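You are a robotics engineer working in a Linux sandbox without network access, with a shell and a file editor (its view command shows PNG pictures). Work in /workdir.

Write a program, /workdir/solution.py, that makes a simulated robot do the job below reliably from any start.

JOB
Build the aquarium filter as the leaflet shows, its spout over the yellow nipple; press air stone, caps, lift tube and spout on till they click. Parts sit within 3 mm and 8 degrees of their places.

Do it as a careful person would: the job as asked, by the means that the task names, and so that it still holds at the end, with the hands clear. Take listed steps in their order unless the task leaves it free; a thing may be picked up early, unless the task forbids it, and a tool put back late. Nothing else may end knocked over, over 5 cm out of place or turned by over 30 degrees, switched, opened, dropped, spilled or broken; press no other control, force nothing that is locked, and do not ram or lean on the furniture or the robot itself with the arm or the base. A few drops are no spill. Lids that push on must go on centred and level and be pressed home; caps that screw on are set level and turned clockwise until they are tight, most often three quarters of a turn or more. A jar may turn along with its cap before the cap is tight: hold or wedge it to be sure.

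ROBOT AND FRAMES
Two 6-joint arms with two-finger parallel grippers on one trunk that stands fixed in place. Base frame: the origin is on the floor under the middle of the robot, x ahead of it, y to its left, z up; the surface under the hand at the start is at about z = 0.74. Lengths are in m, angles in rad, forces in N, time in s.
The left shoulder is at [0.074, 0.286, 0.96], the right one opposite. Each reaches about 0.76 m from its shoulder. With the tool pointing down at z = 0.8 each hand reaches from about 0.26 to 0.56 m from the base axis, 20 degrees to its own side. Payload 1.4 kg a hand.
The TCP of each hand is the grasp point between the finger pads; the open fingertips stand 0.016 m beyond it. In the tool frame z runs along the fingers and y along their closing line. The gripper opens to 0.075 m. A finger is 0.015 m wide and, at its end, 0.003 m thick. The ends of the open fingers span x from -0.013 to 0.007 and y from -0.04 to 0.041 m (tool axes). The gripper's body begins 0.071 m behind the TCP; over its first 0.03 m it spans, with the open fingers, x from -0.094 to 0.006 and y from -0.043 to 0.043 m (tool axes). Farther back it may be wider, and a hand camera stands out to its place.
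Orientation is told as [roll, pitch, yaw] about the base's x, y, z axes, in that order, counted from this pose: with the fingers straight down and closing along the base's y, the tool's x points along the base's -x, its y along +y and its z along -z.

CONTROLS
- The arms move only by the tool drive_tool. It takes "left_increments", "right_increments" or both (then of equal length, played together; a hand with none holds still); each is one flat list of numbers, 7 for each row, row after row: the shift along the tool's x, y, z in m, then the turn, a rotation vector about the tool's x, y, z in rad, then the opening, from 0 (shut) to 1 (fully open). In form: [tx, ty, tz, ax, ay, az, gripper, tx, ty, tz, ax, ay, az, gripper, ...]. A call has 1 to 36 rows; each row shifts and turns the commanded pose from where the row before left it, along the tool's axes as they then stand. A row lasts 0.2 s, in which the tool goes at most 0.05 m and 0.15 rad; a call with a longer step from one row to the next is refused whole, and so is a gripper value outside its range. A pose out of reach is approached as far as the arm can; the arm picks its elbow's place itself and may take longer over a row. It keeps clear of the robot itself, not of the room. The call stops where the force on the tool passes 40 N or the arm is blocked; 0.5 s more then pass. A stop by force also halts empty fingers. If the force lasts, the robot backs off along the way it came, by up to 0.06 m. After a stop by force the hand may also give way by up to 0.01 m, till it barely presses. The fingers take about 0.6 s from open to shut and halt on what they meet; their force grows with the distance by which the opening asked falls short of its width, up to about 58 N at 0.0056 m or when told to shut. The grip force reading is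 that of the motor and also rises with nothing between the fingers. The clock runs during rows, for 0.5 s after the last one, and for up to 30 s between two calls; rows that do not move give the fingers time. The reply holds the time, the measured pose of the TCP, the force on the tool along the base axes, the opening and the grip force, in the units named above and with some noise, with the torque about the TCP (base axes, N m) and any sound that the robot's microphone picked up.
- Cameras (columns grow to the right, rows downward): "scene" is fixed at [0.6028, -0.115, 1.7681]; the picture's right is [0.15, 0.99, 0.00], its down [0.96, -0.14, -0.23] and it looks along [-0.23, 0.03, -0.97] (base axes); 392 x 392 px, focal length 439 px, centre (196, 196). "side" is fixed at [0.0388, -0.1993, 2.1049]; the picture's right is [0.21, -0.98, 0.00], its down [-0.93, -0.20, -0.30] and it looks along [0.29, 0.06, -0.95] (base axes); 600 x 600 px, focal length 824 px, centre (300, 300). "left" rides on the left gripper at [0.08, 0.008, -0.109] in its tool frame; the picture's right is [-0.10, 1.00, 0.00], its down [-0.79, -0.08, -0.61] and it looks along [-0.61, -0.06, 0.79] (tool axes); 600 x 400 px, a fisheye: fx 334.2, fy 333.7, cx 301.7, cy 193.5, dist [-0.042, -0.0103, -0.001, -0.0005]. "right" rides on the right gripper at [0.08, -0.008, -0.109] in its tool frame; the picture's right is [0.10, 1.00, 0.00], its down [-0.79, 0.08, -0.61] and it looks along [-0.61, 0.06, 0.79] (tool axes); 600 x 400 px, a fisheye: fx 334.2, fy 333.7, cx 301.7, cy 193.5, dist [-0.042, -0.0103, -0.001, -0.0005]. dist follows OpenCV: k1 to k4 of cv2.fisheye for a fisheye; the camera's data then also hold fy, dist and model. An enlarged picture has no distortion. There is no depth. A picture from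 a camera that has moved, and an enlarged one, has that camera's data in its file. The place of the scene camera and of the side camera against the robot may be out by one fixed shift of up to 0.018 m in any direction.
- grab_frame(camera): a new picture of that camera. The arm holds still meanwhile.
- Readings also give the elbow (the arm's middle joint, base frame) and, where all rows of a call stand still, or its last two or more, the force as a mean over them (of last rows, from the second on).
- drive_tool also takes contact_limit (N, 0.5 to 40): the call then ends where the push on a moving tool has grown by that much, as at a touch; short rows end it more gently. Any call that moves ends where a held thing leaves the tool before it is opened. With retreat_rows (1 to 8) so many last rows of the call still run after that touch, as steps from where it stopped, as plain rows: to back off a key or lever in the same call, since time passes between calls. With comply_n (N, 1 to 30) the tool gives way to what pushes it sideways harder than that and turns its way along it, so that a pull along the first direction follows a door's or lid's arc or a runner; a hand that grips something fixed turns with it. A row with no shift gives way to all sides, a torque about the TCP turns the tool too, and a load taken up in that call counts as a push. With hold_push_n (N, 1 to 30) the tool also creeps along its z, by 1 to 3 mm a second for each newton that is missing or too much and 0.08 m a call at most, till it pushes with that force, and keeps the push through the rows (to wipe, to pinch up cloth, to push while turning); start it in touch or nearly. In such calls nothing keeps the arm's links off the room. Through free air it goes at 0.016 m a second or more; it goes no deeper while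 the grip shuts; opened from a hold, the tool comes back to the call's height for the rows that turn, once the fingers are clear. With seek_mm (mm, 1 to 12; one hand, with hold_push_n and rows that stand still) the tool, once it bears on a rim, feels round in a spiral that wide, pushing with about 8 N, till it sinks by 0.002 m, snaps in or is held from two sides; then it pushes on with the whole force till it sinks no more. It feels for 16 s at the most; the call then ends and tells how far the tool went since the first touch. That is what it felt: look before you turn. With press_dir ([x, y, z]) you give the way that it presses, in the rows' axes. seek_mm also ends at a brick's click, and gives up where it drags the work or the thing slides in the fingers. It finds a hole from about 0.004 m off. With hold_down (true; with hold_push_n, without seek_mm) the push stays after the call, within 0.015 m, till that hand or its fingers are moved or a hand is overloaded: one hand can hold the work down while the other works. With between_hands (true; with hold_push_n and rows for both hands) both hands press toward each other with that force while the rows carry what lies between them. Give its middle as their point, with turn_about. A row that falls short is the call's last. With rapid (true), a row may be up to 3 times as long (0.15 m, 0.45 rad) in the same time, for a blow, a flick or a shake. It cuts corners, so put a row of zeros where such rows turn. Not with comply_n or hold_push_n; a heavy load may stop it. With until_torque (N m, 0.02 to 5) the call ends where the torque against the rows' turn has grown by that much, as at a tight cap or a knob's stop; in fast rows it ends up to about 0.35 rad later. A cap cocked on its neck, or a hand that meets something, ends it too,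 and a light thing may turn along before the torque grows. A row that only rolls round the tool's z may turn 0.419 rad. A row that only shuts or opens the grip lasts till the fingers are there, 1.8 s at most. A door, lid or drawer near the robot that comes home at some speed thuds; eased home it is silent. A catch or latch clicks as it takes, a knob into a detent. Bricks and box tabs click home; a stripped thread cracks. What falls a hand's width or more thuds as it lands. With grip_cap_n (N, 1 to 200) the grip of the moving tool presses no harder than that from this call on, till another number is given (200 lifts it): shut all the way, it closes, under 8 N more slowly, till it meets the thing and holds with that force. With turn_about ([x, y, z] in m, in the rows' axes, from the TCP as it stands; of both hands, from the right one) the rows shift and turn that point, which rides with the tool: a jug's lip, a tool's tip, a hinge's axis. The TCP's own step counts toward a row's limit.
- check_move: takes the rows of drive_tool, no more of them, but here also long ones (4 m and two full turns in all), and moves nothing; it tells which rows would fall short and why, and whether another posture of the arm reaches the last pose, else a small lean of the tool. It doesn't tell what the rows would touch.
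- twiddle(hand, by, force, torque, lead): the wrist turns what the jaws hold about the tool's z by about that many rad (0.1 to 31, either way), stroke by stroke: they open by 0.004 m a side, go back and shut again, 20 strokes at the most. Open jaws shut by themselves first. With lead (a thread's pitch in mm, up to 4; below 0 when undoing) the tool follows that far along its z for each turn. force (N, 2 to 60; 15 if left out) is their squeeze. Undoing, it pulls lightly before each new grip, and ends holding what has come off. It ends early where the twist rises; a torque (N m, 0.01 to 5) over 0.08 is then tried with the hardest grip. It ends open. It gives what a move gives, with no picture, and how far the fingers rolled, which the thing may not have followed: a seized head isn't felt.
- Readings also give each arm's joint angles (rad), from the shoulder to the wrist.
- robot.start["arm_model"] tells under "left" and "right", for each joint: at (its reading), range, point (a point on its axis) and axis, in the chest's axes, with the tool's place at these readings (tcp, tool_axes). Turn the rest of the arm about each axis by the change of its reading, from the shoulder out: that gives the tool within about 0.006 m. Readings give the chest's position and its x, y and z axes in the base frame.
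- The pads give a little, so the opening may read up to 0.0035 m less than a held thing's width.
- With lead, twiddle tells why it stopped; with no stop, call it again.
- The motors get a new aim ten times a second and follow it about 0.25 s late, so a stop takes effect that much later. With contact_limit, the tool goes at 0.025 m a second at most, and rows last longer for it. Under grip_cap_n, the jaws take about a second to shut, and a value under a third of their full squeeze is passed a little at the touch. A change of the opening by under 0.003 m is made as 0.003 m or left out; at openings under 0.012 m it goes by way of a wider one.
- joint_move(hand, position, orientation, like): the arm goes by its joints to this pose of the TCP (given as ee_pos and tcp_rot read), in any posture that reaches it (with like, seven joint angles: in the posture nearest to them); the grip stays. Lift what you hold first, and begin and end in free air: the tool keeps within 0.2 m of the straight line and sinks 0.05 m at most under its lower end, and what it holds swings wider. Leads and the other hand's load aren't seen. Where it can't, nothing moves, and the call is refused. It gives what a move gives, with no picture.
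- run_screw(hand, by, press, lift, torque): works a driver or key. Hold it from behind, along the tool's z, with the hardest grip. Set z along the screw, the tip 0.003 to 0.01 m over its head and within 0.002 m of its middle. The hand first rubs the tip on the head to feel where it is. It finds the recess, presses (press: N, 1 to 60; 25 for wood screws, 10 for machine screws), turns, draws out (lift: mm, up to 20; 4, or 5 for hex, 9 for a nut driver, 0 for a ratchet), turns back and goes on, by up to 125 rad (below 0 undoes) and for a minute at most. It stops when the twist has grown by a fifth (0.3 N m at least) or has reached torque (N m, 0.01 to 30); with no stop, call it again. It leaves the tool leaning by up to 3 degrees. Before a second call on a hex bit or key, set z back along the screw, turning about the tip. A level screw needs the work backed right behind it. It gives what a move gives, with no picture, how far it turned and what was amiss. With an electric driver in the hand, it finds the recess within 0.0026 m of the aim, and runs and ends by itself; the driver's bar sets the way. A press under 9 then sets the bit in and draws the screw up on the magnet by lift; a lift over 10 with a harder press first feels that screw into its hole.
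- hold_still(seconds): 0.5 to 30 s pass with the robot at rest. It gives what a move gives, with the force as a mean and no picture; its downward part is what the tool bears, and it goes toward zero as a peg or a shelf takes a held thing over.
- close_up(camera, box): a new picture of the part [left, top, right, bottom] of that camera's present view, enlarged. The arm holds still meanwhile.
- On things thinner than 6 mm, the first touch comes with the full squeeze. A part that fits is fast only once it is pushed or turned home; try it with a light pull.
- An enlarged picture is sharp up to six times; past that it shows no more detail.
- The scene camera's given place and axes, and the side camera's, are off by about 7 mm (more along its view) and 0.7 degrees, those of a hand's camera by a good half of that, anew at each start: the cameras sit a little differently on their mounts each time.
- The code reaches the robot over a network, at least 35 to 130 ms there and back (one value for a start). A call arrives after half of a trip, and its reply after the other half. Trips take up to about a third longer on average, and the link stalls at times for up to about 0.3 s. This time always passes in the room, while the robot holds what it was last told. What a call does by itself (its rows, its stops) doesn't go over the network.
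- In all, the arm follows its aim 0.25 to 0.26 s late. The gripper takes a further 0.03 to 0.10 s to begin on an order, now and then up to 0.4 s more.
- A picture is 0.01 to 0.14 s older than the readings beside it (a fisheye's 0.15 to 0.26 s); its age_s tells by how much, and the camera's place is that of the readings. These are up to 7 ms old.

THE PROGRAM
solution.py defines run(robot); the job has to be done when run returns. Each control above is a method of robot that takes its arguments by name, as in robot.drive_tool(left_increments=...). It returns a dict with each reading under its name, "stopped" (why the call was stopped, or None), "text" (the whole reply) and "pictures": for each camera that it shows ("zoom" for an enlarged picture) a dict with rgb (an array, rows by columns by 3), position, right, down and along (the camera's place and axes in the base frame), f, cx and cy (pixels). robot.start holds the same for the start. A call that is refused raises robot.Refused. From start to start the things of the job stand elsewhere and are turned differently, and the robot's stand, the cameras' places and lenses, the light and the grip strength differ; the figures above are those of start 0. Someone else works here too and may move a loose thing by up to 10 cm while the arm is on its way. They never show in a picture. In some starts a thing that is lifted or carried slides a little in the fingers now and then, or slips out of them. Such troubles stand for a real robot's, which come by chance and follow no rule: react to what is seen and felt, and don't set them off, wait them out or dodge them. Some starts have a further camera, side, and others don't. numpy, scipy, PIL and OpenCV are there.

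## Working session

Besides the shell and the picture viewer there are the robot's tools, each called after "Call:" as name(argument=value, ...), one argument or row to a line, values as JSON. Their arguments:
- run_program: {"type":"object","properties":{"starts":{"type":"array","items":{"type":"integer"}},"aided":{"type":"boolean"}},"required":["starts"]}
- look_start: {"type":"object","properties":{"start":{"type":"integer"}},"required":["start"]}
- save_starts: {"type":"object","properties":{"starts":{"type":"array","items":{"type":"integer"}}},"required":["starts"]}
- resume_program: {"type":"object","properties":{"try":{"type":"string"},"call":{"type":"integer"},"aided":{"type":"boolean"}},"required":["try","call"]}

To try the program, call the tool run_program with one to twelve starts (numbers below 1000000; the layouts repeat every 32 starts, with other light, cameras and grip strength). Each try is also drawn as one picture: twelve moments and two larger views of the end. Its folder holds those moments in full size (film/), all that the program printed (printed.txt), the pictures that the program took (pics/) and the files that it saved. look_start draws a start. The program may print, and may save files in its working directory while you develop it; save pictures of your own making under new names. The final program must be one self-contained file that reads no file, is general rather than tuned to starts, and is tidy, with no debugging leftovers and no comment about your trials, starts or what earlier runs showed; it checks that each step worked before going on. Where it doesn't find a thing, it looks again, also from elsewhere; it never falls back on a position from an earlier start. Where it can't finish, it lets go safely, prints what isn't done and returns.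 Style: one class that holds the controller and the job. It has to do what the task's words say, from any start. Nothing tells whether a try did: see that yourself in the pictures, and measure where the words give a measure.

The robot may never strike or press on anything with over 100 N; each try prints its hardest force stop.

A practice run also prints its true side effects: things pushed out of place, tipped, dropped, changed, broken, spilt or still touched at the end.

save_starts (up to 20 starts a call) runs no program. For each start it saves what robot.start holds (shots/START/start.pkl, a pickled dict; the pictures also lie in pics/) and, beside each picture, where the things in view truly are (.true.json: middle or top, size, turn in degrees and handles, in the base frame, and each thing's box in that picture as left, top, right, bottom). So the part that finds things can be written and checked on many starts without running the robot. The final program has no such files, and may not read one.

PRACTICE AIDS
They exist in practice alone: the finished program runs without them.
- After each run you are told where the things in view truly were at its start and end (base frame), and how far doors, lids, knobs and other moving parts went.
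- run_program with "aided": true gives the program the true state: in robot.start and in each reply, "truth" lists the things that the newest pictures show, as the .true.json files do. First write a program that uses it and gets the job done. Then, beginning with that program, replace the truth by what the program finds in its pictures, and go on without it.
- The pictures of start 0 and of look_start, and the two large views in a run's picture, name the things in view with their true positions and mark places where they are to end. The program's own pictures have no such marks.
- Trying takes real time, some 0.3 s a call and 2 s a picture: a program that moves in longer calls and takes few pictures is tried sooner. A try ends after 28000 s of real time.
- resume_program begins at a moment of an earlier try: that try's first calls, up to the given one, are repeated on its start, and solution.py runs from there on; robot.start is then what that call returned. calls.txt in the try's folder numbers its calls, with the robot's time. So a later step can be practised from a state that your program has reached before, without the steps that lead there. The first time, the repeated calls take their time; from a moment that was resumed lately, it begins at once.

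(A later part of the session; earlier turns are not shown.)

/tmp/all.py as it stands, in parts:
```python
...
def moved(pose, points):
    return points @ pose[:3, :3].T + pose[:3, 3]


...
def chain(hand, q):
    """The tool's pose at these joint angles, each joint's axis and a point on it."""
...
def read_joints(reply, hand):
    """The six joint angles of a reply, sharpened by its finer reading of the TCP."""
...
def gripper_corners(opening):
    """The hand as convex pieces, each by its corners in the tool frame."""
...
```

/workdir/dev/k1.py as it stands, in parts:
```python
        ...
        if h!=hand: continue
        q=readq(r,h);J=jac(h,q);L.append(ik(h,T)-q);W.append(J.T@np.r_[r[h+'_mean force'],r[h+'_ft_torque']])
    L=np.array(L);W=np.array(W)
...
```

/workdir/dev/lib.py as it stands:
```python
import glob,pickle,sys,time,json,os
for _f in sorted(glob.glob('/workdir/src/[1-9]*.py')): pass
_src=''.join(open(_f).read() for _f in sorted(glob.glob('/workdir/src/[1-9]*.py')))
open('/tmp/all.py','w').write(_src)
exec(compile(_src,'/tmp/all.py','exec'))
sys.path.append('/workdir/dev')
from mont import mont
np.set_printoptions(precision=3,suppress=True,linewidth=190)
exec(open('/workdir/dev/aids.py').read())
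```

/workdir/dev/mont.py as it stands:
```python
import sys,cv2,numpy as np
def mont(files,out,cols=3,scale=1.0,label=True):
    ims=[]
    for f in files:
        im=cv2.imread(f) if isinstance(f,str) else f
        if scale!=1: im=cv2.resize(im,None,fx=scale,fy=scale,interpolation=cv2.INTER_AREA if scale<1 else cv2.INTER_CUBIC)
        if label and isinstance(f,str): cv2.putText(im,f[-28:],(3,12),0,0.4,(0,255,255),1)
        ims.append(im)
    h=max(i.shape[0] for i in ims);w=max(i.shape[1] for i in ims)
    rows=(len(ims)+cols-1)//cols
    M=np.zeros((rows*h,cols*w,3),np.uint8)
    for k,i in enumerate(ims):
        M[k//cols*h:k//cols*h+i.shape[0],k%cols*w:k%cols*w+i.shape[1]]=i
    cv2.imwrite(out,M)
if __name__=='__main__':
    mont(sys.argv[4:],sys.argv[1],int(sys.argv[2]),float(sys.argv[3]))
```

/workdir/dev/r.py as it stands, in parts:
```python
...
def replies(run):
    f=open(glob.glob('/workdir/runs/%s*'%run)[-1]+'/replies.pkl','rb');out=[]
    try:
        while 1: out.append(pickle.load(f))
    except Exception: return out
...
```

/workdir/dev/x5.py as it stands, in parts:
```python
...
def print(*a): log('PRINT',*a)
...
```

```bash
cd /workdir; cat src/70_work.py src/80_build.py
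```

```text
    # ------------------------------------------------------------ looking from here and there

    def look(self, camera, points=None):
        view = self.picture(camera, points) or self.picture(camera)
        self.observe(view, self.things)
        return view

    def survey(self, hand):
        """Looks over the table from several postures, which teaches the arm's errors."""
        side, views = SIDE[hand], []
        middle = self.pose(self.base)[1, 3] / 2 if self.things else 0.0
        for x, y, z, heading, tilt, lean in SURVEY:
            turn = rz(side * heading) @ ry(-tilt) @ rx(side * lean) @ FINGERS_DOWN
            q = self.joints_for(hand, frame(turn, (x, middle + side * y, TABLE + z)))
            self.travel(hand, np.clip(q, JOINT_LOW + 0.1, JOINT_HIGH - 0.1), WIDEST)
            views.append(self.picture(hand))
            self.register(views[-1])
        self.park(hand)
        return views

    def face(self, hand, points, own=None, apart=()):
        """Brings a hand's camera to where it sees most of the points, and not as these eyes do."""
        whole, world, middle = self.cameras[hand], self.obstacles(hand), points.mean(0)
        points = points[::len(points) // 40 + 1]
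        hulls, best = self.arm_hulls(OTHER[hand], False), (np.inf, self.arms[hand].q)
        for heading, dip, distance in itertools.product(
                np.radians(np.arange(-140, 141, 20)), (0.4, 0.7, 1.0, 1.3), (0.22, 0.3, 0.4)):
            turn = rz(heading) @ ry(dip - 0.91) @ FINGERS_DOWN
            tool = frame(turn, middle - turn @ moved(whole.mount, distance * UP))
            q, pose = self.joints_for(hand, tool), tool @ whole.mount
            cost = self.strains(hand, tool) + 3 * distance + 0.5 * dip + sum(
                (pose[:3, 2] @ (middle - eye) / norm(middle - eye)) ** 4 for eye in apart)
            if (cost < best[0] and free_height(tool, OPEN_HAND) > 0.05
                    and moved(tool, OPEN_HAND)[:, 0].min() > 0.15
                    and hand_room(hand, q, tool, WIDEST, world) > 0.029):
                view = Record(**{**vars(whole), 'pose': pose,
                                 'screens': [planes @ pose for planes in hulls]})
                cost += 3 * (1 - self.in_sight(view, points, own).mean())
                best = min(best, (cost, q), key=lambda choice: choice[0])
        self.travel(hand, best[1], WIDEST)

    # ------------------------------------------------------------ handling

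    def lose(self, thing, why):
        self.forget(thing)
        raise RuntimeError(f'the {thing.kind} {why}')

    def refit(self, view, thing, poses, spread):
        """Tries a thing at these poses, and keeps the best one if it fits plainly better."""
        match, link = np.fmax(GOOD_MATCH, support(view, thing) + 0.09), thing.link
        for pose in poses:
            self.expect(thing, pose, spread, thing.hand, thing.built)
            fit = self.fit(view, thing, pose, self.uncertainty(view, thing))
            if fit and fit.match > match:
                match, link = fit.match, thing.link
        thing.link = link
        self.observe(view, self.things)

    def seek(self, view, thing, grids, spread):
        """Where a view doubts a thing, searches grids of other poses for it."""
        if support(view, thing) < GOOD_MATCH:
            poses = best_of(view, thing.kind, grids, 2 * MM)
            self.refit(view, thing, [self.pose(thing), *poses], spread)

    def check_resting(self, thing, view):
        """Follows a loose thing that was nudged, and gives up one that is gone."""
        pose = self.pose(thing)
        spread = resting_spread(pose, 3 * MM, 0.06)
        turned = [frame(rz(angle) @ pose[:3, :3], pose[:3, 3]) for angle in np.linspace(-0.4, 0.4, 9)]
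        self.seek(view, thing, [nudged(one, np.eye(3)[:2], (8, 8), 2 * MM) for one in turned], spread)
        if thing.kind == 'air stone':
            self.refit(view, thing, [self.pose(thing) @ COLLAR_AT_OTHER_END], spread)
        if support(view, thing) < POOR_MATCH:
            self.lose(thing, 'is not where it was')

    def check_filter(self, view):
        for doubt in (2 * MM, 6 * MM):
            if support(view, *self.assembly()) < GOOD_MATCH:
                self.lay(self.base, self.pose(self.base), doubt)
                self.observe(view, self.things)
        if support(view, *self.assembly()) < POOR_MATCH:
            raise RuntimeError('the base is not where it was')

    def check_target(self, thing, view):
        """Makes sure that a thing and its neighbours are where the hand expects them."""
        self.check_filter(view)
        for other in self.loose():
            near = norm((self.pose(other) - self.pose(thing))[:3, 3]) < 0.2
            if other is thing or near and support(view, other) < NO_MATCH:
                self.check_resting(other, view)

    def grasp(self, thing, way):
        hand, arm, step = way.hand, self.arms[way.hand], STEPS[thing.kind]

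        def target():
            return spun_like(thing.kind, self.pose(thing), way.tool @ inverse(way.hold)) @ way.hold

        self.park(OTHER[hand])
        self.travel(hand, self.joints_for(hand, raised(target(), HOVER)), way.gape)
        self.check_target(thing, self.look(hand))
        if (norm(untwist(inverse(way.tool) @ target())[3:]) > 0.45
                or self.room_at(hand, target(), way.gape, self.obstacles(hand, thing)) < -MM):
            raise RuntimeError(f'the {thing.kind} needs another grip')
        self.settle(hand, raised(target(), 0.018), 3 * MM)
        if any(fit.match < NO_MATCH for fit in fits_of([self.look(hand, self.skin(thing))], [thing])):
            self.lose(thing, 'is gone')
        self.settle(hand, raised(target(), 0.005), 2 * MM)
        self.settle(hand, target(), MM)
        if step.squeeze:
            self.set_fingers(hand, 0, grip_cap_n=step.squeeze)
        else:
            self.set_fingers(hand, way.grip.width - SQUASH, grip_cap_n=200)
            arm.order = arm.opening
        if not -6.5 * MM < arm.opening - way.grip.width < 3 * MM:
            self.lose(thing, 'was missed')
        off = untwist(inverse(self.tool(hand)) @ target()) * (1, 0, 1, 0, 1, 0)
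        self.expect(thing, self.tool(hand) @ twist(off) @ inverse(way.hold),
                    (MM, 0.4 * MM, MM, 0.015, 0.02, 0.015), hand)
        thing.way = way

    def take(self, thing, way):
        self.grasp(thing, way)
        self.rise(way.hand)
        self.measure_hold(thing, way.hand)

    def rise(self, hand, height=HOVER):
        self.straight(hand, raised(self.tool(hand), height))

    def gripped(self, thing):
        return self.arms[thing.hand].opening > 0.6 * thing.way.grip.width

    def measure_hold(self, thing, camera, more=np.zeros((0, 3))):
        """Looks how a thing sits in the fingers, where it may have slid or turned."""
        if not self.gripped(thing):
            self.lose(thing, 'slipped out')
        view, tool = self.look(camera, np.vstack([self.skin(thing), more])), self.tool(thing.hand)
        if camera == thing.hand and support(view, thing) < POOR_MATCH:
            view = self.look(camera, np.vstack([self.skin(thing) + aside for aside in (-0.015, 0.015)]))
        hold = inverse(tool) @ self.pose(thing)
        grids = [nudged(tool @ frame(ry(angle)) @ hold, tool.T[0:3:2, :3], (8, 8), 2 * MM)
                 for angle in np.linspace(-1, 1, 21)]
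        self.seek(view, thing, grids, (3 * MM, 0.5 * MM, 3 * MM, 0.02, 0.08, 0.02))
        if camera == thing.hand and support(view, thing) < POOR_MATCH:
            raise RuntimeError(f'the {thing.kind} is not seen in the hand')
        return view

    def grip_index(self, thing):
        """The planned grip that is most like the way in which a thing is held now."""
        hold = inverse(self.pose(thing)) @ self.tool(thing.hand)
        gaps = [norm((grip.poses - hold) * (1, 1, 1, 40), axis=(1, 2)).min()
                for grip in GRIPS[thing.kind]]
        gaps[thing.way.index] -= 0.15
        return int(np.argmin(gaps))

    def tool_to_put(self, thing, pose):
        """The tool's pose that brings the thing in it to a pose, with the least spin."""
        now = self.pose(thing)
        return spun_like(thing.kind, pose, now) @ inverse(now) @ self.tool(thing.hand)

    def bring(self, thing, pose, tolerance):
        foot = (inverse(self.tool(thing.hand)) @ self.pose(thing))[:3, 3]
        return self.settle(thing.hand, self.tool_to_put(thing, pose), tolerance, foot, 0.3)

    def put_down(self, thing, way, rest):
        hand = thing.hand
        self.travel(hand, self.joints_for(hand, raised(way.tool, HOVER)))
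        self.look(hand)
        self.bring(thing, raised(rest, 0.006), 3 * MM)
        self.straight(hand, self.tool_to_put(thing, raised(rest, -MM)), free=False)
        pose = self.pose(thing)
        self.set_fingers(hand, way.gape)
        self.lay(thing, frame(rest[:3, :3], (*pose[:2, 3], rest[2, 3])), 5 * MM)
        self.back_off(hand)
        self.check_resting(thing, self.look(hand))

    def put_away(self, thing):
        """Frees a hand by putting its thing down at a spare place, if possible as it can rest."""
        hand, place = thing.hand, self.pose(thing)[:3, 3] - self.pose(self.base)[:3, 3]
        self.park(OTHER[hand])
        if norm(place[:2]) < POST_SPACING + 0.015:
            self.rise(hand, max(STEPS[thing.kind].entry + 0.015 - place[2], MM))
        worlds, index = self.worlds(thing), self.grip_index(thing)
        hold = inverse(self.tool(hand)) @ self.pose(thing)
        tool = frame(rz(-SIDE[hand]) @ FINGERS_DOWN, self.spare_places(worlds[hand])[0])
        lowest = free_height(tool, np.vstack([OPEN_HAND, moved(hold, SKIN[thing.kind])]))
        best = Record(cost=np.inf, tool=raised(tool, 2 * MM - lowest), gape=thing.way.gape)
        rest = best.tool @ hold
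        for stop in self.stops(thing.kind, worlds):
            if stop.least[hand][index] < best.cost:
                way = self.best_way(stop, hand, index)
                best, rest = (way, stop.pose) if way.cost < best.cost else (best, rest)
        self.put_down(thing, best, rest)

    def lean(self, hand, point, force):
        """Pushes a point of the hand straight down with this force, and not at all sideways."""
        arm, mount = self.arms[hand], self.arm_mount(hand)
        slope = point_jacobian(hand, arm.q + self.joint_errors(hand, arm.q),
                               moved(inverse(mount), point))
        arm.push = -force * mount[2, :3] @ slope
        self.drive(hand, joint_line(arm.aim, arm.q + arm.push / STIFFNESS, 3))

    # ------------------------------------------------------------ building a part in

    def over_seat(self, thing, side):
        return (inverse(self.seat(thing.kind, side)) @ self.pose(thing))[2, 3]

    def line_up(self, thing, side, second_opinion):
        """Brings a held part just over what it goes on, by one hand's camera or by both."""
        hand, kind, depth = thing.hand, thing.kind, STEPS[thing.kind].depth
        self.bring(thing, raised(self.seat(kind, side), depth + 0.008), 1.5 * MM)
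        zone = moved(raised(self.seat(kind, side), depth - 0.025), SKIN[kind][SKIN[kind][:, 2] < 0.04])
        view = self.measure_hold(thing, hand, zone)
        if second_opinion:
            self.face(OTHER[hand], zone + 0.02 * UP, thing, [view.pose[:3, 3]])
            self.look(OTHER[hand])
            self.measure_hold(thing, OTHER[hand], zone)
        self.bring(thing, raised(self.seat(kind, side), depth + 0.003),
                   0.5 * MM if second_opinion else MM)

    def lower(self, thing, side, height):
        """Lets a held part down to a height over its seat; False if it catches on the way."""
        hand, step = thing.hand, STEPS[thing.kind]
        for _ in range(16):
            start = self.over_seat(thing, side)
            if start < height + 1.5 * MM:
                break
            goal = max(start - (0.005 if start > step.depth - 0.008 else 0.02), height - MM)
            self.straight(hand, self.tool_to_put(thing, raised(self.seat(thing.kind, side), goal)),
                          0.3, free=False)
            stand = self.over_seat(thing, side)
            if step.squeeze and start - stand < 0.3 * (start - goal):
                for force in (3, 7, 0) if step.clicks else (3, 0):
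                    self.lean(hand, self.pose(thing)[:3, 3], force)
                if stand - self.over_seat(thing, side) < MM:
                    break
        return self.over_seat(thing, side) < height + 4.5 * MM

    def engage(self, thing, side, fall):
        """Lowers a lined-up part a little way on; True if it is then seen to be on, and upright."""
        depth = STEPS[thing.kind].depth
        height = max(depth - 0.008, fall)
        self.lower(thing, side, height)
        self.measure_hold(thing, thing.hand)
        return (self.over_seat(thing, side) < 0.55 * depth + 0.45 * height
                and self.pose(thing)[2, 2] > np.cos(0.2))

    def set_on(self, thing, site, side):
        """Puts a held part on at its site, as far down as it goes without force."""
        hand, step = thing.hand, STEPS[thing.kind]
        for attempt in range(4):
            index = self.grip_index(thing)
            way = self.best_way(site, hand, index)
            if way.cost == np.inf:
                break
            self.travel(hand, self.joints_for(hand, raised(way.tool, site.rise)))
            self.check_filter(self.look(hand))
            self.measure_hold(thing, hand)
            if self.grip_index(thing) != index:
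                continue
            self.line_up(thing, side, step.clicks or not step.squeeze or attempt > 0)
            if self.engage(thing, side, way.fall):
                if self.lower(thing, side, way.fall) or not step.clicks:
                    return way
            if step.clicks and self.clicks:
                return way
            self.rise(hand, site.rise - self.over_seat(thing, side))
            self.park(OTHER[hand])
        raise RuntimeError(f'the {thing.kind} does not go on')

    def press(self, thing):
        """Pushes a held part down till it clicks; only lightly where the arm stands badly for it."""
        hand = thing.hand
        most = press_limit(hand, self.arms[hand].q, self.pose(thing)[:3, 3])
        self.set_fingers(hand, 0, grip_cap_n=200)
        for force in np.linspace(10, most, 5) if most > 0.7 * FULL_PRESS else [8]:
            if not self.clicks:
                self.lean(hand, self.pose(thing)[:3, 3], force)

    def tamp(self, thing, side):
        """Pushes a part down its post with the fingertips; returns the hand that did it."""
        step, worlds = STEPS[thing.kind], self.worlds(thing)
        opening, rise = step.holds[0, 1] - 0.014, step.depth + 0.02
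        holds = [raised(spin @ frame(ry(-tilt) @ FINGERS_DOWN), HEIGHT[thing.kind])
                 @ shift(-0.004, 0, -0.016) for spin in SPINS for tilt in (0, 0.3, 0.6, 0.9)]

        def cost(choice):
            hand, tool = choice[0], self.seat(thing.kind, side) @ choice[1]
            return (self.strains(hand, tool) + self.strains(hand, raised(tool, rise))
                    + 3 * np.exp(-self.room_at(hand, tool, opening, worlds[hand]) / (3 * MM)))

        hand, hold = min(itertools.product(SIDE, holds), key=cost)
        self.park(OTHER[hand])
        self.suppose_on(thing, side, step.depth)
        self.travel(hand, self.joints_for(hand, raised(self.seat(thing.kind, side) @ hold, rise)),
                    opening)
        self.check_filter(self.look(hand))
        self.settle(hand, raised(self.seat(thing.kind, side) @ hold, rise - 0.005), 2 * MM)
        for height in np.linspace(step.depth, MM, 5):
            self.straight(hand, raised(self.seat(thing.kind, side) @ hold, height), 0.3, free=False)
        self.suppose_on(thing, side)
        self.rise(hand, POST_TOP - step.seat)
        return hand

    def suppose_on(self, thing, side, height=0.0):
        self.expect(thing, raised(self.seat(thing.kind, side), height), SEATED_SPREAD, built=True)
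        self.placed[thing.kind, side] = thing

    def leave_on(self, thing, way, side):
        self.lean(way.hand, self.pose(thing)[:3, 3], 0)
        self.set_fingers(way.hand, way.gape)
        self.lay(self.base, self.pose(self.base), 2 * MM)
        self.suppose_on(thing, side)
        self.back_off(way.hand)

    def inspect(self, thing, side, hand, may_hang=False):
        """Looks where a part sits on the base, from elsewhere if need be; True if it is home."""
        views, step = [self.look(hand)], STEPS[thing.kind]
        self.check_filter(views[0])
        if step.clicks and self.clicks:
            return True
        while not support(views[-1], thing) > GOOD_MATCH and len(views) < 3:
            self.park(OTHER[hand])
            self.face(hand, self.skin(thing), thing, [view.pose[:3, 3] for view in views])
            views.append(self.look(hand))
        grids = [raised(self.seat(thing.kind, side), height)[None]
                 for height in np.arange(0, step.depth + 0.004, 0.003)]
        self.seek(views[-1], thing, grids, SEATED_SPREAD)
        seen = any(support(view, thing) > FAIR_MATCH for view in views)
        if not (seen or may_hang):
            self.lose(thing, 'is not on the base')
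        return seen and not step.clicks and self.over_seat(thing, side) < 2.5 * MM

    def build_in(self, kind, side):
        """Does the next thing that brings a part of this kind home on one side; True once it is."""
        self.sum_up()
        thing, clicks = self.placed.get((kind, side)), STEPS[kind].clicks
        if not thing and kind in self.missing():
            thing = self.add_thing(kind, self.seat(kind, side))
            self.suppose_on(thing, side)
            return self.inspect(thing, side, 'left' if side > 0 else 'right', not clicks)
        if thing and not clicks:
            return self.inspect(thing, side, self.tamp(thing, side))
        if thing:
            site = self.site(kind, self.seat(kind, side), self.worlds(thing), seated=True, anew=True)
            move = self.best_move([site])
            if move.cost == np.inf:
                raise RuntimeError(f'no hand can push the {kind} home')
            self.grasp(thing, move.take)
            self.lower(thing, side, 0)
        else:
            thing = max((thing for thing in self.loose() if thing.kind == kind),
                        key=lambda thing: side * self.pose(thing)[:3, 3] @ self.pose(self.base)[:3, 1])
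            move = self.plan(thing, side)
            if move.cost == np.inf:
                return self.make_room(thing)
            self.take(thing, move.take)
            if not move.goal.seated:
                self.put_down(thing, move.leave, move.goal.pose)
                return False
            move.leave = self.set_on(thing, move.goal, side)
        if clicks:
            self.press(thing)
        self.leave_on(thing, move.leave, side)
        return self.inspect(thing, side, move.leave.hand, not clicks)

    def move_aside(self, thing):
        move = self.plan(thing, STEPS[thing.kind].sides[0], aside=True)
        if move.cost < np.inf:
            self.take(thing, move.take)
            self.put_down(thing, move.leave, move.goal.pose)
        return move.cost < np.inf

    def make_room(self, thing):
        """Moves away the nearest neighbour of a part that no hand can take."""
        def distance(other):
            return norm((self.pose(other) - self.pose(thing))[:3, 3])

        if not any(self.move_aside(other) for other in sorted(self.loose(), key=distance)[1:]
                   if distance(other) < 0.13):
            self.lose(thing, 'is out of reach')
        return False

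    def clear_behind(self):
        """Fetches out the parts that the growing filter would wall in."""
        if 'base' in self.missing():
            raise RuntimeError('the base is not found')
        for thing in self.loose():
            later = self.taking_cost(thing, in_turn=True)
            if later > 4 and later > self.taking_cost(thing) + 1.5:
                self.move_aside(thing)
        return True

    # ------------------------------------------------------------ the job

    def free_hands(self):
        for hand, arm in self.arms.items():
            thing = self.held(hand)
            if thing and self.gripped(thing):
                self.put_away(thing)
            elif thing or self.tool(hand)[2, 3] < TABLE + 0.2:
                self.forget(thing)
                self.set_fingers(hand, min(arm.opening + GAPES[1], WIDEST))
                self.back_off(hand)

    def persist(self, action, *arguments, upset=False):
        """Repeats an action till it reports success, and sets things straight after a mishap."""
        self.mishaps = []
        for _ in range(ATTEMPTS):
            try:
                if upset:
                    self.relax()
                    self.free_hands()
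                    self.take_stock(not self.things or self.thuds or len(self.mishaps) % 3 == 2)
                upset = self.thuds = False
                if action(*arguments):
                    return True
            except (RuntimeError, self.robot.Refused) as trouble:
                print(f'Trying again: {trouble}.')
                self.mishaps.append({hand: self.tool(hand) for hand in SIDE})
                upset = True
        return False

    def withdraw(self):
        self.free_hands()
        for hand in SIDE:
            self.park(hand)
        return True

    def build(self):
        seats = [(kind, side) for kind, step in STEPS.items() for side in step.sides]
        going = self.persist(self.clear_behind, upset=True)
        while going and seats:
            self.clicks = 0
            going = self.persist(self.build_in, *seats[0])
            seats = seats[going:]
        self.persist(self.withdraw)
        print('Not done: ' + ', '.join(kind for kind, _ in seats) if seats else 'The filter is built.')


def run(robot):
    FilterBuilder(robot).build()
```

```bash
cd /workdir; grep -c "leant" runs/*/log.txt; grep "leant" runs/*/log.txt | cut -c1-220 | awk 'NR%4==1' | head -30
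```

```text
runs/020_start66/log.txt:0
runs/020_start67/log.txt:0
runs/020_start68/log.txt:0
runs/020_start69/log.txt:0
runs/020_start70/log.txt:0
runs/020_start71/log.txt:0
runs/020_start72/log.txt:0
runs/020_start73/log.txt:0
runs/023_start74/log.txt:0
runs/023_start75/log.txt:71
runs/023_start76/log.txt:0
runs/023_start77/log.txt:15
runs/023_start80/log.txt:0
runs/023_start81/log.txt:0
runs/023_start75/log.txt:[497 p159 1134s]    TEXT drive_tool None ['the right forearm leant on something, up to 7 N']
runs/023_start75/log.txt:[501 p159 1173s]    TEXT drive_tool None ['the right forearm leant on something, up to 8 N']
runs/023_start75/log.txt:[505 p159 1209s]    TEXT drive_tool None ['the right forearm leant on something, up to 12 N']
runs/023_start75/log.txt:[509 p159 1247s]    TEXT drive_tool None ['the right forearm leant on something, up to 11 N']
runs/023_start75/log.txt:[549 p185 1363s]    TEXT drive_tool None ['the left forearm leant on something, up to 6 N']
runs/023_start75/log.txt:[553 p185 1399s]    TEXT drive_tool None ['the left forearm leant on something, up to 8 N']
runs/023_start75/log.txt:[557 p185 1439s]    TEXT drive_tool None ['the left forearm leant on something, up to 7 N']
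runs/023_start75/log.txt:[623 p225 1618s]    TEXT drive_tool None ['the right forearm leant on something, up to 5 N']
runs/023_start75/log.txt:[627 p225 1658s]    TEXT drive_tool None ['the right forearm leant on something, up to 9 N']
runs/023_start75/log.txt:[631 p225 1699s]    TEXT drive_tool None ['the right forearm leant on something, up to 11 N']
runs/023_start75/log.txt:[635 p225 1740s]    TEXT drive_tool None ['the right forearm leant on something, up to 10 N']
runs/023_start75/log.txt:[670 p251 1831s]    TEXT drive_tool None ['the right forearm leant on something, up to 12 N']
runs/023_start75/log.txt:[674 p251 1874s]    TEXT drive_tool None ['the right forearm leant on something, up to 12 N']
runs/023_start75/log.txt:[678 p251 1918s]    TEXT drive_tool None ['the right forearm leant on something, up to 11 N']
runs/023_start75/log.txt:[682 p251 1956s]    TEXT joint_move None ['the right forearm leant on something, up to 9 N']
runs/023_start75/log.txt:[720 p277 2072s]    TEXT drive_tool None ['the left forearm leant on something, up to 6 N']
runs/023_start75/log.txt:[724 p277 2118s]    TEXT drive_tool None ['the left forearm leant on something, up to 7 N']
runs/023_start75/log.txt:[728 p277 2162s]    TEXT drive_tool None ['the left forearm leant on something, up to 8 N']
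runs/023_start77/log.txt:[571 p218 1357s]    TEXT drive_tool None ['the left forearm leant on something, up to 8 N']
runs/023_start77/log.txt:[575 p218 1405s]    TEXT drive_tool None ['the left forearm leant on something, up to 10 N']
runs/023_start77/log.txt:[579 p218 1446s]    TEXT drive_tool None ['the left forearm leant on something, up to 10 N']
runs/023_start77/log.txt:[583 p218 1486s]    TEXT joint_move None ['the left forearm leant on something, up to 11 N']
```

```bash
cd /workdir; cat dev/lg.sh; dev/lg.sh 023_start75 488 500 200; echo ....; dev/lg.sh 023_start77 562 573 200; ls runs/023_start75 runs/023_start75/pics | head -30
```

```text
#!/bin/bash
awk -F'[[ ]' -v a=$2 -v b=$3 '$2>=a && $2<=b' /workdir/runs/$1*/log.txt | grep -v 'stops so far: ., the hardest at .. N.\]$' | sed -E 's/; the commanded pose.*//; s/TEXT drive_tool stopped in//; s/ [0-9]+s\]/]/; s/ +/ /g' | cut -c1-${4:-190}
[488 p156] lean 0 [ -0.7 -59. 127.3] F [-1.1 -0.4 2.6] clicks 1
[491 p157] look right [ 0.1 -0.3 -0.2] +cap:0.44/100%/4 +lid:0.44/35%/98 +blac:0.42/53%/7
[491 p157] INSPECT cap -1 [ 0. -60. 127.6] True
[491 p157] CHECKPOINT lift0
[491 p157] PLAN lift tube 0 [279.7 -78.6 17.4] cost 3.7 right seat tilts [13.5 78.1] fall 0.0 w 25.0 0.5s
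[494 p158] look right [0.2 1.5 0.2] 
[495 p158] settle tol 3.0 miss 2.1 in 1
[496 p159] look right [ 0.6 -0.3 0.4] lift:0.66/93%/2
[497 p159] TEXT drive_tool None ['the right forearm leant on something, up to 7 N']
[498 p159] TEXT drive_tool None ['the right forearm leant on something, up to 8 N']
[499 p159] TEXT drive_tool None ['the right forearm leant on something, up to 9 N']
[500 p159] TEXT drive_tool None ['the right forearm leant on something, up to 8 N']
....
[564 p216] look right [1.5 0.9 0.3] +lid:0.42/42%/142 +blac:0.37/57%/4 +lid:0.60/32%/64
[564 p216] INSPECT cap -1 [ 0.3 -59.5 127.4] True
[564 p216] CHECKPOINT lift0
[564 p216] PLAN lift tube 0 [251.1 96.2 17.6] cost 3.6 left seat tilts [13.7 78. ] fall 0.0 w 25.0 0.6s
[567 p217] look left [0.9 0.1 0.2] 
[568 p217] settle tol 3.0 miss 0.8 in 1
[569 p218] look left [ 0.1 0.1 -0.1] lift:0.69/88%/1
[570 p218] TEXT drive_tool None ['the left forearm leant on something, up to 6 N']
[571 p218] TEXT drive_tool None ['the left forearm leant on something, up to 8 N']
[572 p218] TEXT drive_tool None ['the left forearm leant on something, up to 7 N']
[573 p218] TEXT drive_tool None ['the left forearm leant on something, up to 8 N']
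runs/023_start75:
calls.txt
ck_airs0.pkl
ck_black-1.pkl
ck_black1.pkl
ck_blue-1.pkl
ck_blue1.pkl
ck_cap-1.pkl
ck_cap1.pkl
ck_cup-1.pkl
ck_cup1.pkl
ck_lid-1.pkl
ck_lid1.pkl
ck_lift0.pkl
ck_ring-1.pkl
ck_ring1.pkl
ck_spout0.pkl
film
film.png
log.txt
m017_scene.jpg
m024_side.jpg
m176_scene.jpg
m183_side.jpg
m202_scene.jpg
m209_side.jpg
m242_scene.jpg
m249_side.jpg
m268_scene.jpg
m275_side.jpg
```

```bash
cd /workdir; cat dev/hooks.py dev/x5.py dev/replay.py dev/vc.py dev/r.py; cat runs/023_start75/printed.txt | tail -30
```

```text
import pickle,time,glob,json,os,traceback
np.set_printoptions(precision=1,suppress=True,linewidth=190)
LOG=open('log.txt','w');REPL=open('replies.pkl','wb');T0=time.time();CALLS=[0,0]
import builtins
def log(*a): builtins.print('[%d p%d %.0fs]'%(CALLS[0],CALLS[1],time.time()-T0),*a,file=LOG,flush=True)
class Spy:
    def __init__(s,r): s.r=r;s.start=r.start;s.Refused=r.Refused;s.truth=r.start.get('truth');s.last=r.start
    def __getattr__(s,n):
        def f(**k):
            r=getattr(s.r,n)(**k);CALLS[0]+=1;CALLS[1]+=bool(r.get('pictures'))
            pickle.dump((CALLS[0],n,k,{**r,'truth':None,'pictures':{c:{a:b for a,b in p.items() if a!='rgb'} for c,p in (r.get('pictures') or {}).items()}}),REPL);REPL.flush()
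            if r.get('truth'): s.truth=r['truth']
            if 'time' in r: s.last=r
            ex=[l for l in r['text'].split('\n') if not l.startswith(('left_','right_','time','chest','left joints','right joints','stops so far'))]
            if r.get('stopped') or ex and not r.get('pictures'): log('   TEXT',n,r.get('stopped'),ex)
            return r
        return f
def wrap(name):
    old=getattr(FilterBuilder,name)
    def deco(f): setattr(FilterBuilder,name,lambda s,*a,**k:f(s,lambda:old(s,*a,**k),*a,**k))
    return deco
@wrap('look')
def _(s,go,camera,points=None,**k):
    A=s.tool(camera) if camera in SIDE else np.eye(4);v=go()
    if v is None: log('look',camera,'none');return v
    d=((s.tool(camera) if camera in SIDE else A)-A)[:3,3]*1e3
    log('look',camera,d,' '.join('%s%s:%.2f/%.0f%%/%.0f'%('*' if t.hand else '+' if t.built else '',t.kind[:4],f.match,f.share*100,f.strain) for t in s.things for f in [v.fits.get(id(t))] if f and (t.hand or t is s.base or f.match<.5 or f.strain>25 or points is not None and not t.built)))
    cv2.imwrite('v%03d.jpg'%CALLS[1],draw(v,[(t.kind,s.pose(t)) for t in s.things],1,190));return v
@wrap('settle')
def _(s,go,*a,**k):
    n=CALLS[0];r=go();log('  settle tol %.1f miss %.1f in %d'%(a[2]*1e3,r*1e3,CALLS[0]-n));return r
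def save(s,tag):
    r=s.robot;s.robot=None;s.posterior.factor=None;s.cameras={c:Record(**{**vars(v),'rgb':np.zeros(v.rgb.shape[:2]+(0,)),'traits':None}) for c,v in s.cameras.items()};pickle.dump((vars(s),CALLS),open('ck_%s.pkl'%tag,'wb'));s.robot=r;log('CHECKPOINT',tag)
def load(robot,path):
    s=FilterBuilder.__new__(FilterBuilder);d,c=pickle.load(open(path,'rb'));vars(s).update(d);CALLS[:]=c;s.robot=robot;return s
def rel_truth(s,kind):
    s.robot.grab_frame(camera='scene');L=fix_truth(s.robot.truth);b=np.array([t for t in L if 'base' in t['name']][0]['centre']);b[2]=.74
    return [((np.array(t['centre'])-b)*1e3,t['tilt'],t['foot_top_z']) for t in L if NAMES[t['name']]==kind and norm((t['centre']-b)[:2])<.075],b*1e3
VIEWS=open('views.pkl','wb');KEEP=[True]
@wrap('prepared')
def _(s,go,camera,picture):
    if KEEP[0]: pickle.dump((camera,{**picture,'rgb':cv2.imencode('.png',np.uint8(np.round(picture['rgb'])))[1]},{h:(a.q,a.heading,a.opening) for h,a in s.arms.items()}),VIEWS);VIEWS.flush()
    return go()
RESUME=None
def P(s,t): return (s.pose(t)[:3,3]-(0,0,TABLE))*1e3
def REL(s,t): return (inverse(s.pose(s.base))@s.pose(t))[:3,3]*1e3
def print(*a): log('PRINT',*a)
@wrap('plan')
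def _(s,go,thing,side,aside=False):
    t=time.time();m=go()
    if m.cost<np.inf: log('PLAN',thing.kind,side,P(s,thing),'cost %.1f'%m.cost,m.take.hand,'seat' if m.goal.seated else 'RELAY %s'%(m.goal.pose[:3,3]*1e3),'tilts',np.degrees(np.arccos([-m.take.tool[2,2],-m.leave.tool[2,2]])),'fall',m.leave.fall,'w %.1f'%(m.take.grip.width*1e3),'%.1fs'%(time.time()-t))
    else: log('PLAN',thing.kind,side,P(s,thing),'NONE')
    return m
@wrap('lean')
def _(s,go,hand,point,force,*a,**k):
    r=go();t=s.held(hand);log('  lean %.0f'%force,REL(s,t) if t else '','F',s.arms[hand].force,'clicks',s.clicks);return r
@wrap('lower')
def _(s,go,thing,side,height):
    a=REL(s,thing);r=go();log('  lower',thing.kind,a,'->',REL(s,thing),'tilt',np.degrees(s.pose(thing)[:2,2]),'over %.1f'%(s.over_seat(thing,side)*1e3),r);return r
@wrap('grasp')
def _(s,go,thing,way):
    r=go();log('  grasp',thing.kind,way.hand,'w %.1f'%(s.arms[way.hand].opening*1e3));return r
@wrap('inspect')
def _(s,go,thing,side,*a,**k):
    r=go();log('INSPECT',thing.kind,side,REL(s,thing),r);return r
@wrap('take_stock')
def _(s,go,*a,**k):
    log('STOCK',a,k);r=go();KEEP[0]=False;log('STOCK done; missing',s.missing(),' '.join('%s%s'%(t.kind,P(s,t).round()) for t in s.things if not t.built));return r
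@wrap('mosaic')
def _(s,go,camera):
    v=go();cv2.imwrite('m%03d_%s.jpg'%(CALLS[1],camera),draw(v,[(t.kind,s.pose(t)) for t in s.things],1,190));return v
@wrap('persist')
def _(s,go,action,*a,**k):
    if a and not(RESUME and a==s.at): s.at=a;s.sum_up();save(s,a[0][:5].replace(' ','')+str(a[1]))
    return go()
def run(robot):
    robot=Spy(robot)
    try:
        if RESUME:
            B=load(robot,RESUME)
            seats=[(kind,side) for kind,step in STEPS.items() for side in step.sides]
            for seat in seats[seats.index(B.at):][:COUNT]:
                B.clicks=0
                if not B.persist(B.build_in,*seat): break
            B.persist(B.withdraw)
        else: FilterBuilder(robot).build()
    except Exception: log(traceback.format_exc());builtins.print('EXCEPTION')
    log('END')
COUNT=99
@wrap('tamp')
def _(s,go,thing,side): log('TAMP',thing.kind,side);return go()
__name__='x'
exec(open('/workdir/dev/r.py').read())
class Done(BaseException): pass
class Replay:
    class Refused(Exception): pass
    def __init__(s,run,first,last=1e9):
        s.dir=glob.glob('/workdir/runs/%s*'%run)[-1];s.R=replies(run);s.i=first;s.last=last
        files=sorted([f for f in glob.glob(s.dir+'/pics/*.png') if '/000_' not in f],key=lambda f:int(os.path.basename(f).split('_')[0]))
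        s.files=dict(zip([n for n,_,_,r in s.R if r['pictures']],files))
    def __getattr__(s,name):
        def f(**k):
            if s.i>=s.last: raise Done
            n,nm,kk,r=s.R[s.i];s.i+=1;assert nm==name,(n,nm,name)
            return {**r,'pictures':{c:{**p,'rgb':cv2.imread(s.files[n])[...,::-1]} for c,p in r['pictures'].items()}}
        return f
def restore(run,tag,last=1e9):
    B=FilterBuilder.__new__(FilterBuilder);d,c=pickle.load(open(glob.glob('/workdir/runs/%s*'%run)[-1]+'/ck_%s.pkl'%tag,'rb'));vars(B).update(d);B.robot=Replay(run,c[0],last);return B
# montage by run:call
import sys,cv2,glob,re,numpy as np
ims=[];H=int(sys.argv[1])
for a in sys.argv[2:]:
    r,c=a.split(':');run=sorted(glob.glob('/workdir/runs/*_start%s'%r) or glob.glob('/workdir/runs/%s*'%r))[-1]
    n=int(re.search(r'^\[%s p(\d+) \d+s\] look'%c,open(run+'/log.txt').read(),re.M)[1])
    im=cv2.imread('%s/v%03d.jpg'%(run,n));im=cv2.resize(im,(im.shape[1]*H//im.shape[0],H),interpolation=cv2.INTER_AREA);cv2.putText(im,a,(4,18),0,.6,(255,0,255),2);ims.append(im)
rows=[[]]
for im in ims:
    if sum(i.shape[1] for i in rows[-1])+im.shape[1]>1500: rows.append([])
    rows[-1].append(im)
W=max(sum(i.shape[1] for i in r) for r in rows)
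cv2.imwrite('/workdir/pics/v.jpg',np.vstack([np.pad(np.hstack(r),((0,0),(0,W-sum(i.shape[1] for i in r)),(0,0))) for r in rows]))
exec(open('/workdir/dev/lib.py').read())
def replies(run):
    f=open(glob.glob('/workdir/runs/%s*'%run)[-1]+'/replies.pkl','rb');out=[]
    try:
        while 1: out.append(pickle.load(f))
    except Exception: return out
if __name__=='__main__':
    h=sys.argv[2];R=replies(sys.argv[1])
    for rng in sys.argv[3:]:
        a,b=map(int,rng.split('-'))
        for n,name,k,r in R:
            if a<=n<=b and 'time' in r:
                rows=np.reshape(k.get(h+'_increments',[]),(-1,7))
                print(n,name[:5],len(rows),'t%.0f'%r['time'],read_joints(r,h),np.array(r[h+'_ee_pos']),'F',r[h+'_contact_force'],'w %.1f/%.1f'%(r[h+'_gripper_width']*1e3,rows[-1,6]*75 if len(rows) else 0),'g',r[h+'_finger_force'],(r['stopped'] or '')[:60])
```

```bash
cd /workdir; cat dev/lib.py; cat > /tmp/a.py <<'E'
__name__='x'
exec(open('/workdir/dev/r.py').read())
import re
np.set_printoptions(precision=3,suppress=True,linewidth=200)
for run in ('023_start75','023_start77'):
    prev=False
    for n,name,k,r in replies(run):
        if 'time' not in r: continue
        m=re.search(r'the (\w+) (\w+) leant.*',r['text'])
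        if m and not prev:
            h=m[1];q=read_joints(r,h);T,_,J=chain(h,q)
            cam=moved(T,gripper_corners(.05)[-1]);
            print(run,n,m[0],'q',q,'tcp',T[:3,3],'\n   cam',cam.min(0),cam.max(0),'wrist',J[3],'palm',J[4],'F',r[h+'_contact_force'],'T',r[h+'_ft_torque'])
        prev=bool(m)
E
python3 /tmp/a.py; python3 dev/vc.py 400 75:494 75:496 77:567 77:569
```

```text
import glob,pickle,sys,time,json,os
for _f in sorted(glob.glob('/workdir/src/[1-9]*.py')): pass
_src=''.join(open(_f).read() for _f in sorted(glob.glob('/workdir/src/[1-9]*.py')))
open('/tmp/all.py','w').write(_src)
exec(compile(_src,'/tmp/all.py','exec'))
sys.path.append('/workdir/dev')
from mont import mont
np.set_printoptions(precision=3,suppress=True,linewidth=190)
exec(open('/workdir/dev/aids.py').read())
023_start75 497 the right forearm leant on something, up to 7 N q [0.71  1.018 1.17  1.158 0.002 0.14 ] tcp [ 0.35  -0.043  0.779] 
   cam [ 0.273 -0.099  0.897] [ 0.322 -0.045  0.928] wrist [0.423 0.012 1.006] palm [0.412 0.003 0.933] F [-1.0, -0.5, 4.6] T [-0.09, 0.03, -0.02]
023_start75 548 the left forearm leant on something, up to 4 N q [-0.706  1.031  1.202  0.964  0.252 -1.251] tcp [ 0.35  -0.055  0.769] 
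   cam [ 0.279 -0.106  0.89 ] [ 0.327 -0.053  0.921] wrist [ 0.423 -0.009  0.993] palm [ 0.42  -0.007  0.919] F [-1.1, 2.6, 2.6] T [0.0, -0.05, 0.01]
023_start75 623 the right forearm leant on something, up to 5 N q [ 0.711  1.019  1.168  1.162 -0.     0.141] tcp [ 0.349 -0.043  0.779] 
   cam [ 0.272 -0.099  0.898] [ 0.321 -0.045  0.929] wrist [0.423 0.013 1.005] palm [0.412 0.003 0.933] F [-2.1, -3.0, 4.4] T [-0.09, 0.05, 0.04]
023_start75 669 the right forearm leant on something, up to 12 N q [0.707 1.023 1.164 1.154 0.002 0.141] tcp [ 0.352 -0.043  0.778] 
   cam [ 0.274 -0.099  0.895] [ 0.323 -0.045  0.926] wrist [0.425 0.012 1.005] palm [0.414 0.002 0.932] F [-1.0, 0.5, 4.8] T [-0.07, 0.06, 0.04]
023_start75 718 the left forearm leant on something, up to 7 N q [-0.708  1.032  1.199  0.965  0.251 -1.248] tcp [ 0.349 -0.055  0.769] 
   cam [ 0.278 -0.107  0.89 ] [ 0.326 -0.053  0.92 ] wrist [ 0.422 -0.01   0.992] palm [ 0.419 -0.008  0.918] F [1.8, 0.2, 3.6] T [-0.03, -0.05, -0.05]
023_start77 570 the left forearm leant on something, up to 6 N q [-0.548  0.861  1.503  1.037  0.112 -0.426] tcp [0.327 0.094 0.78 ] 
   cam [0.262 0.074 0.904] [0.294 0.123 0.933] wrist [0.431 0.073 0.999] palm [0.415 0.083 0.928] F [-5.3, 2.7, 4.5] T [0.06, 0.02, 0.04]
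023_start77 614 the left forearm leant on something, up to 18 N q [-0.552  0.849  1.501  1.127  0.11  -0.429] tcp [0.312 0.102 0.794] 
   cam [0.256 0.076 0.92 ] [0.288 0.125 0.95 ] wrist [0.43  0.072 1.005] palm [0.409 0.085 0.935] F [0.0, -0.2, -0.2] T [-0.05, -0.03, 0.0]
```

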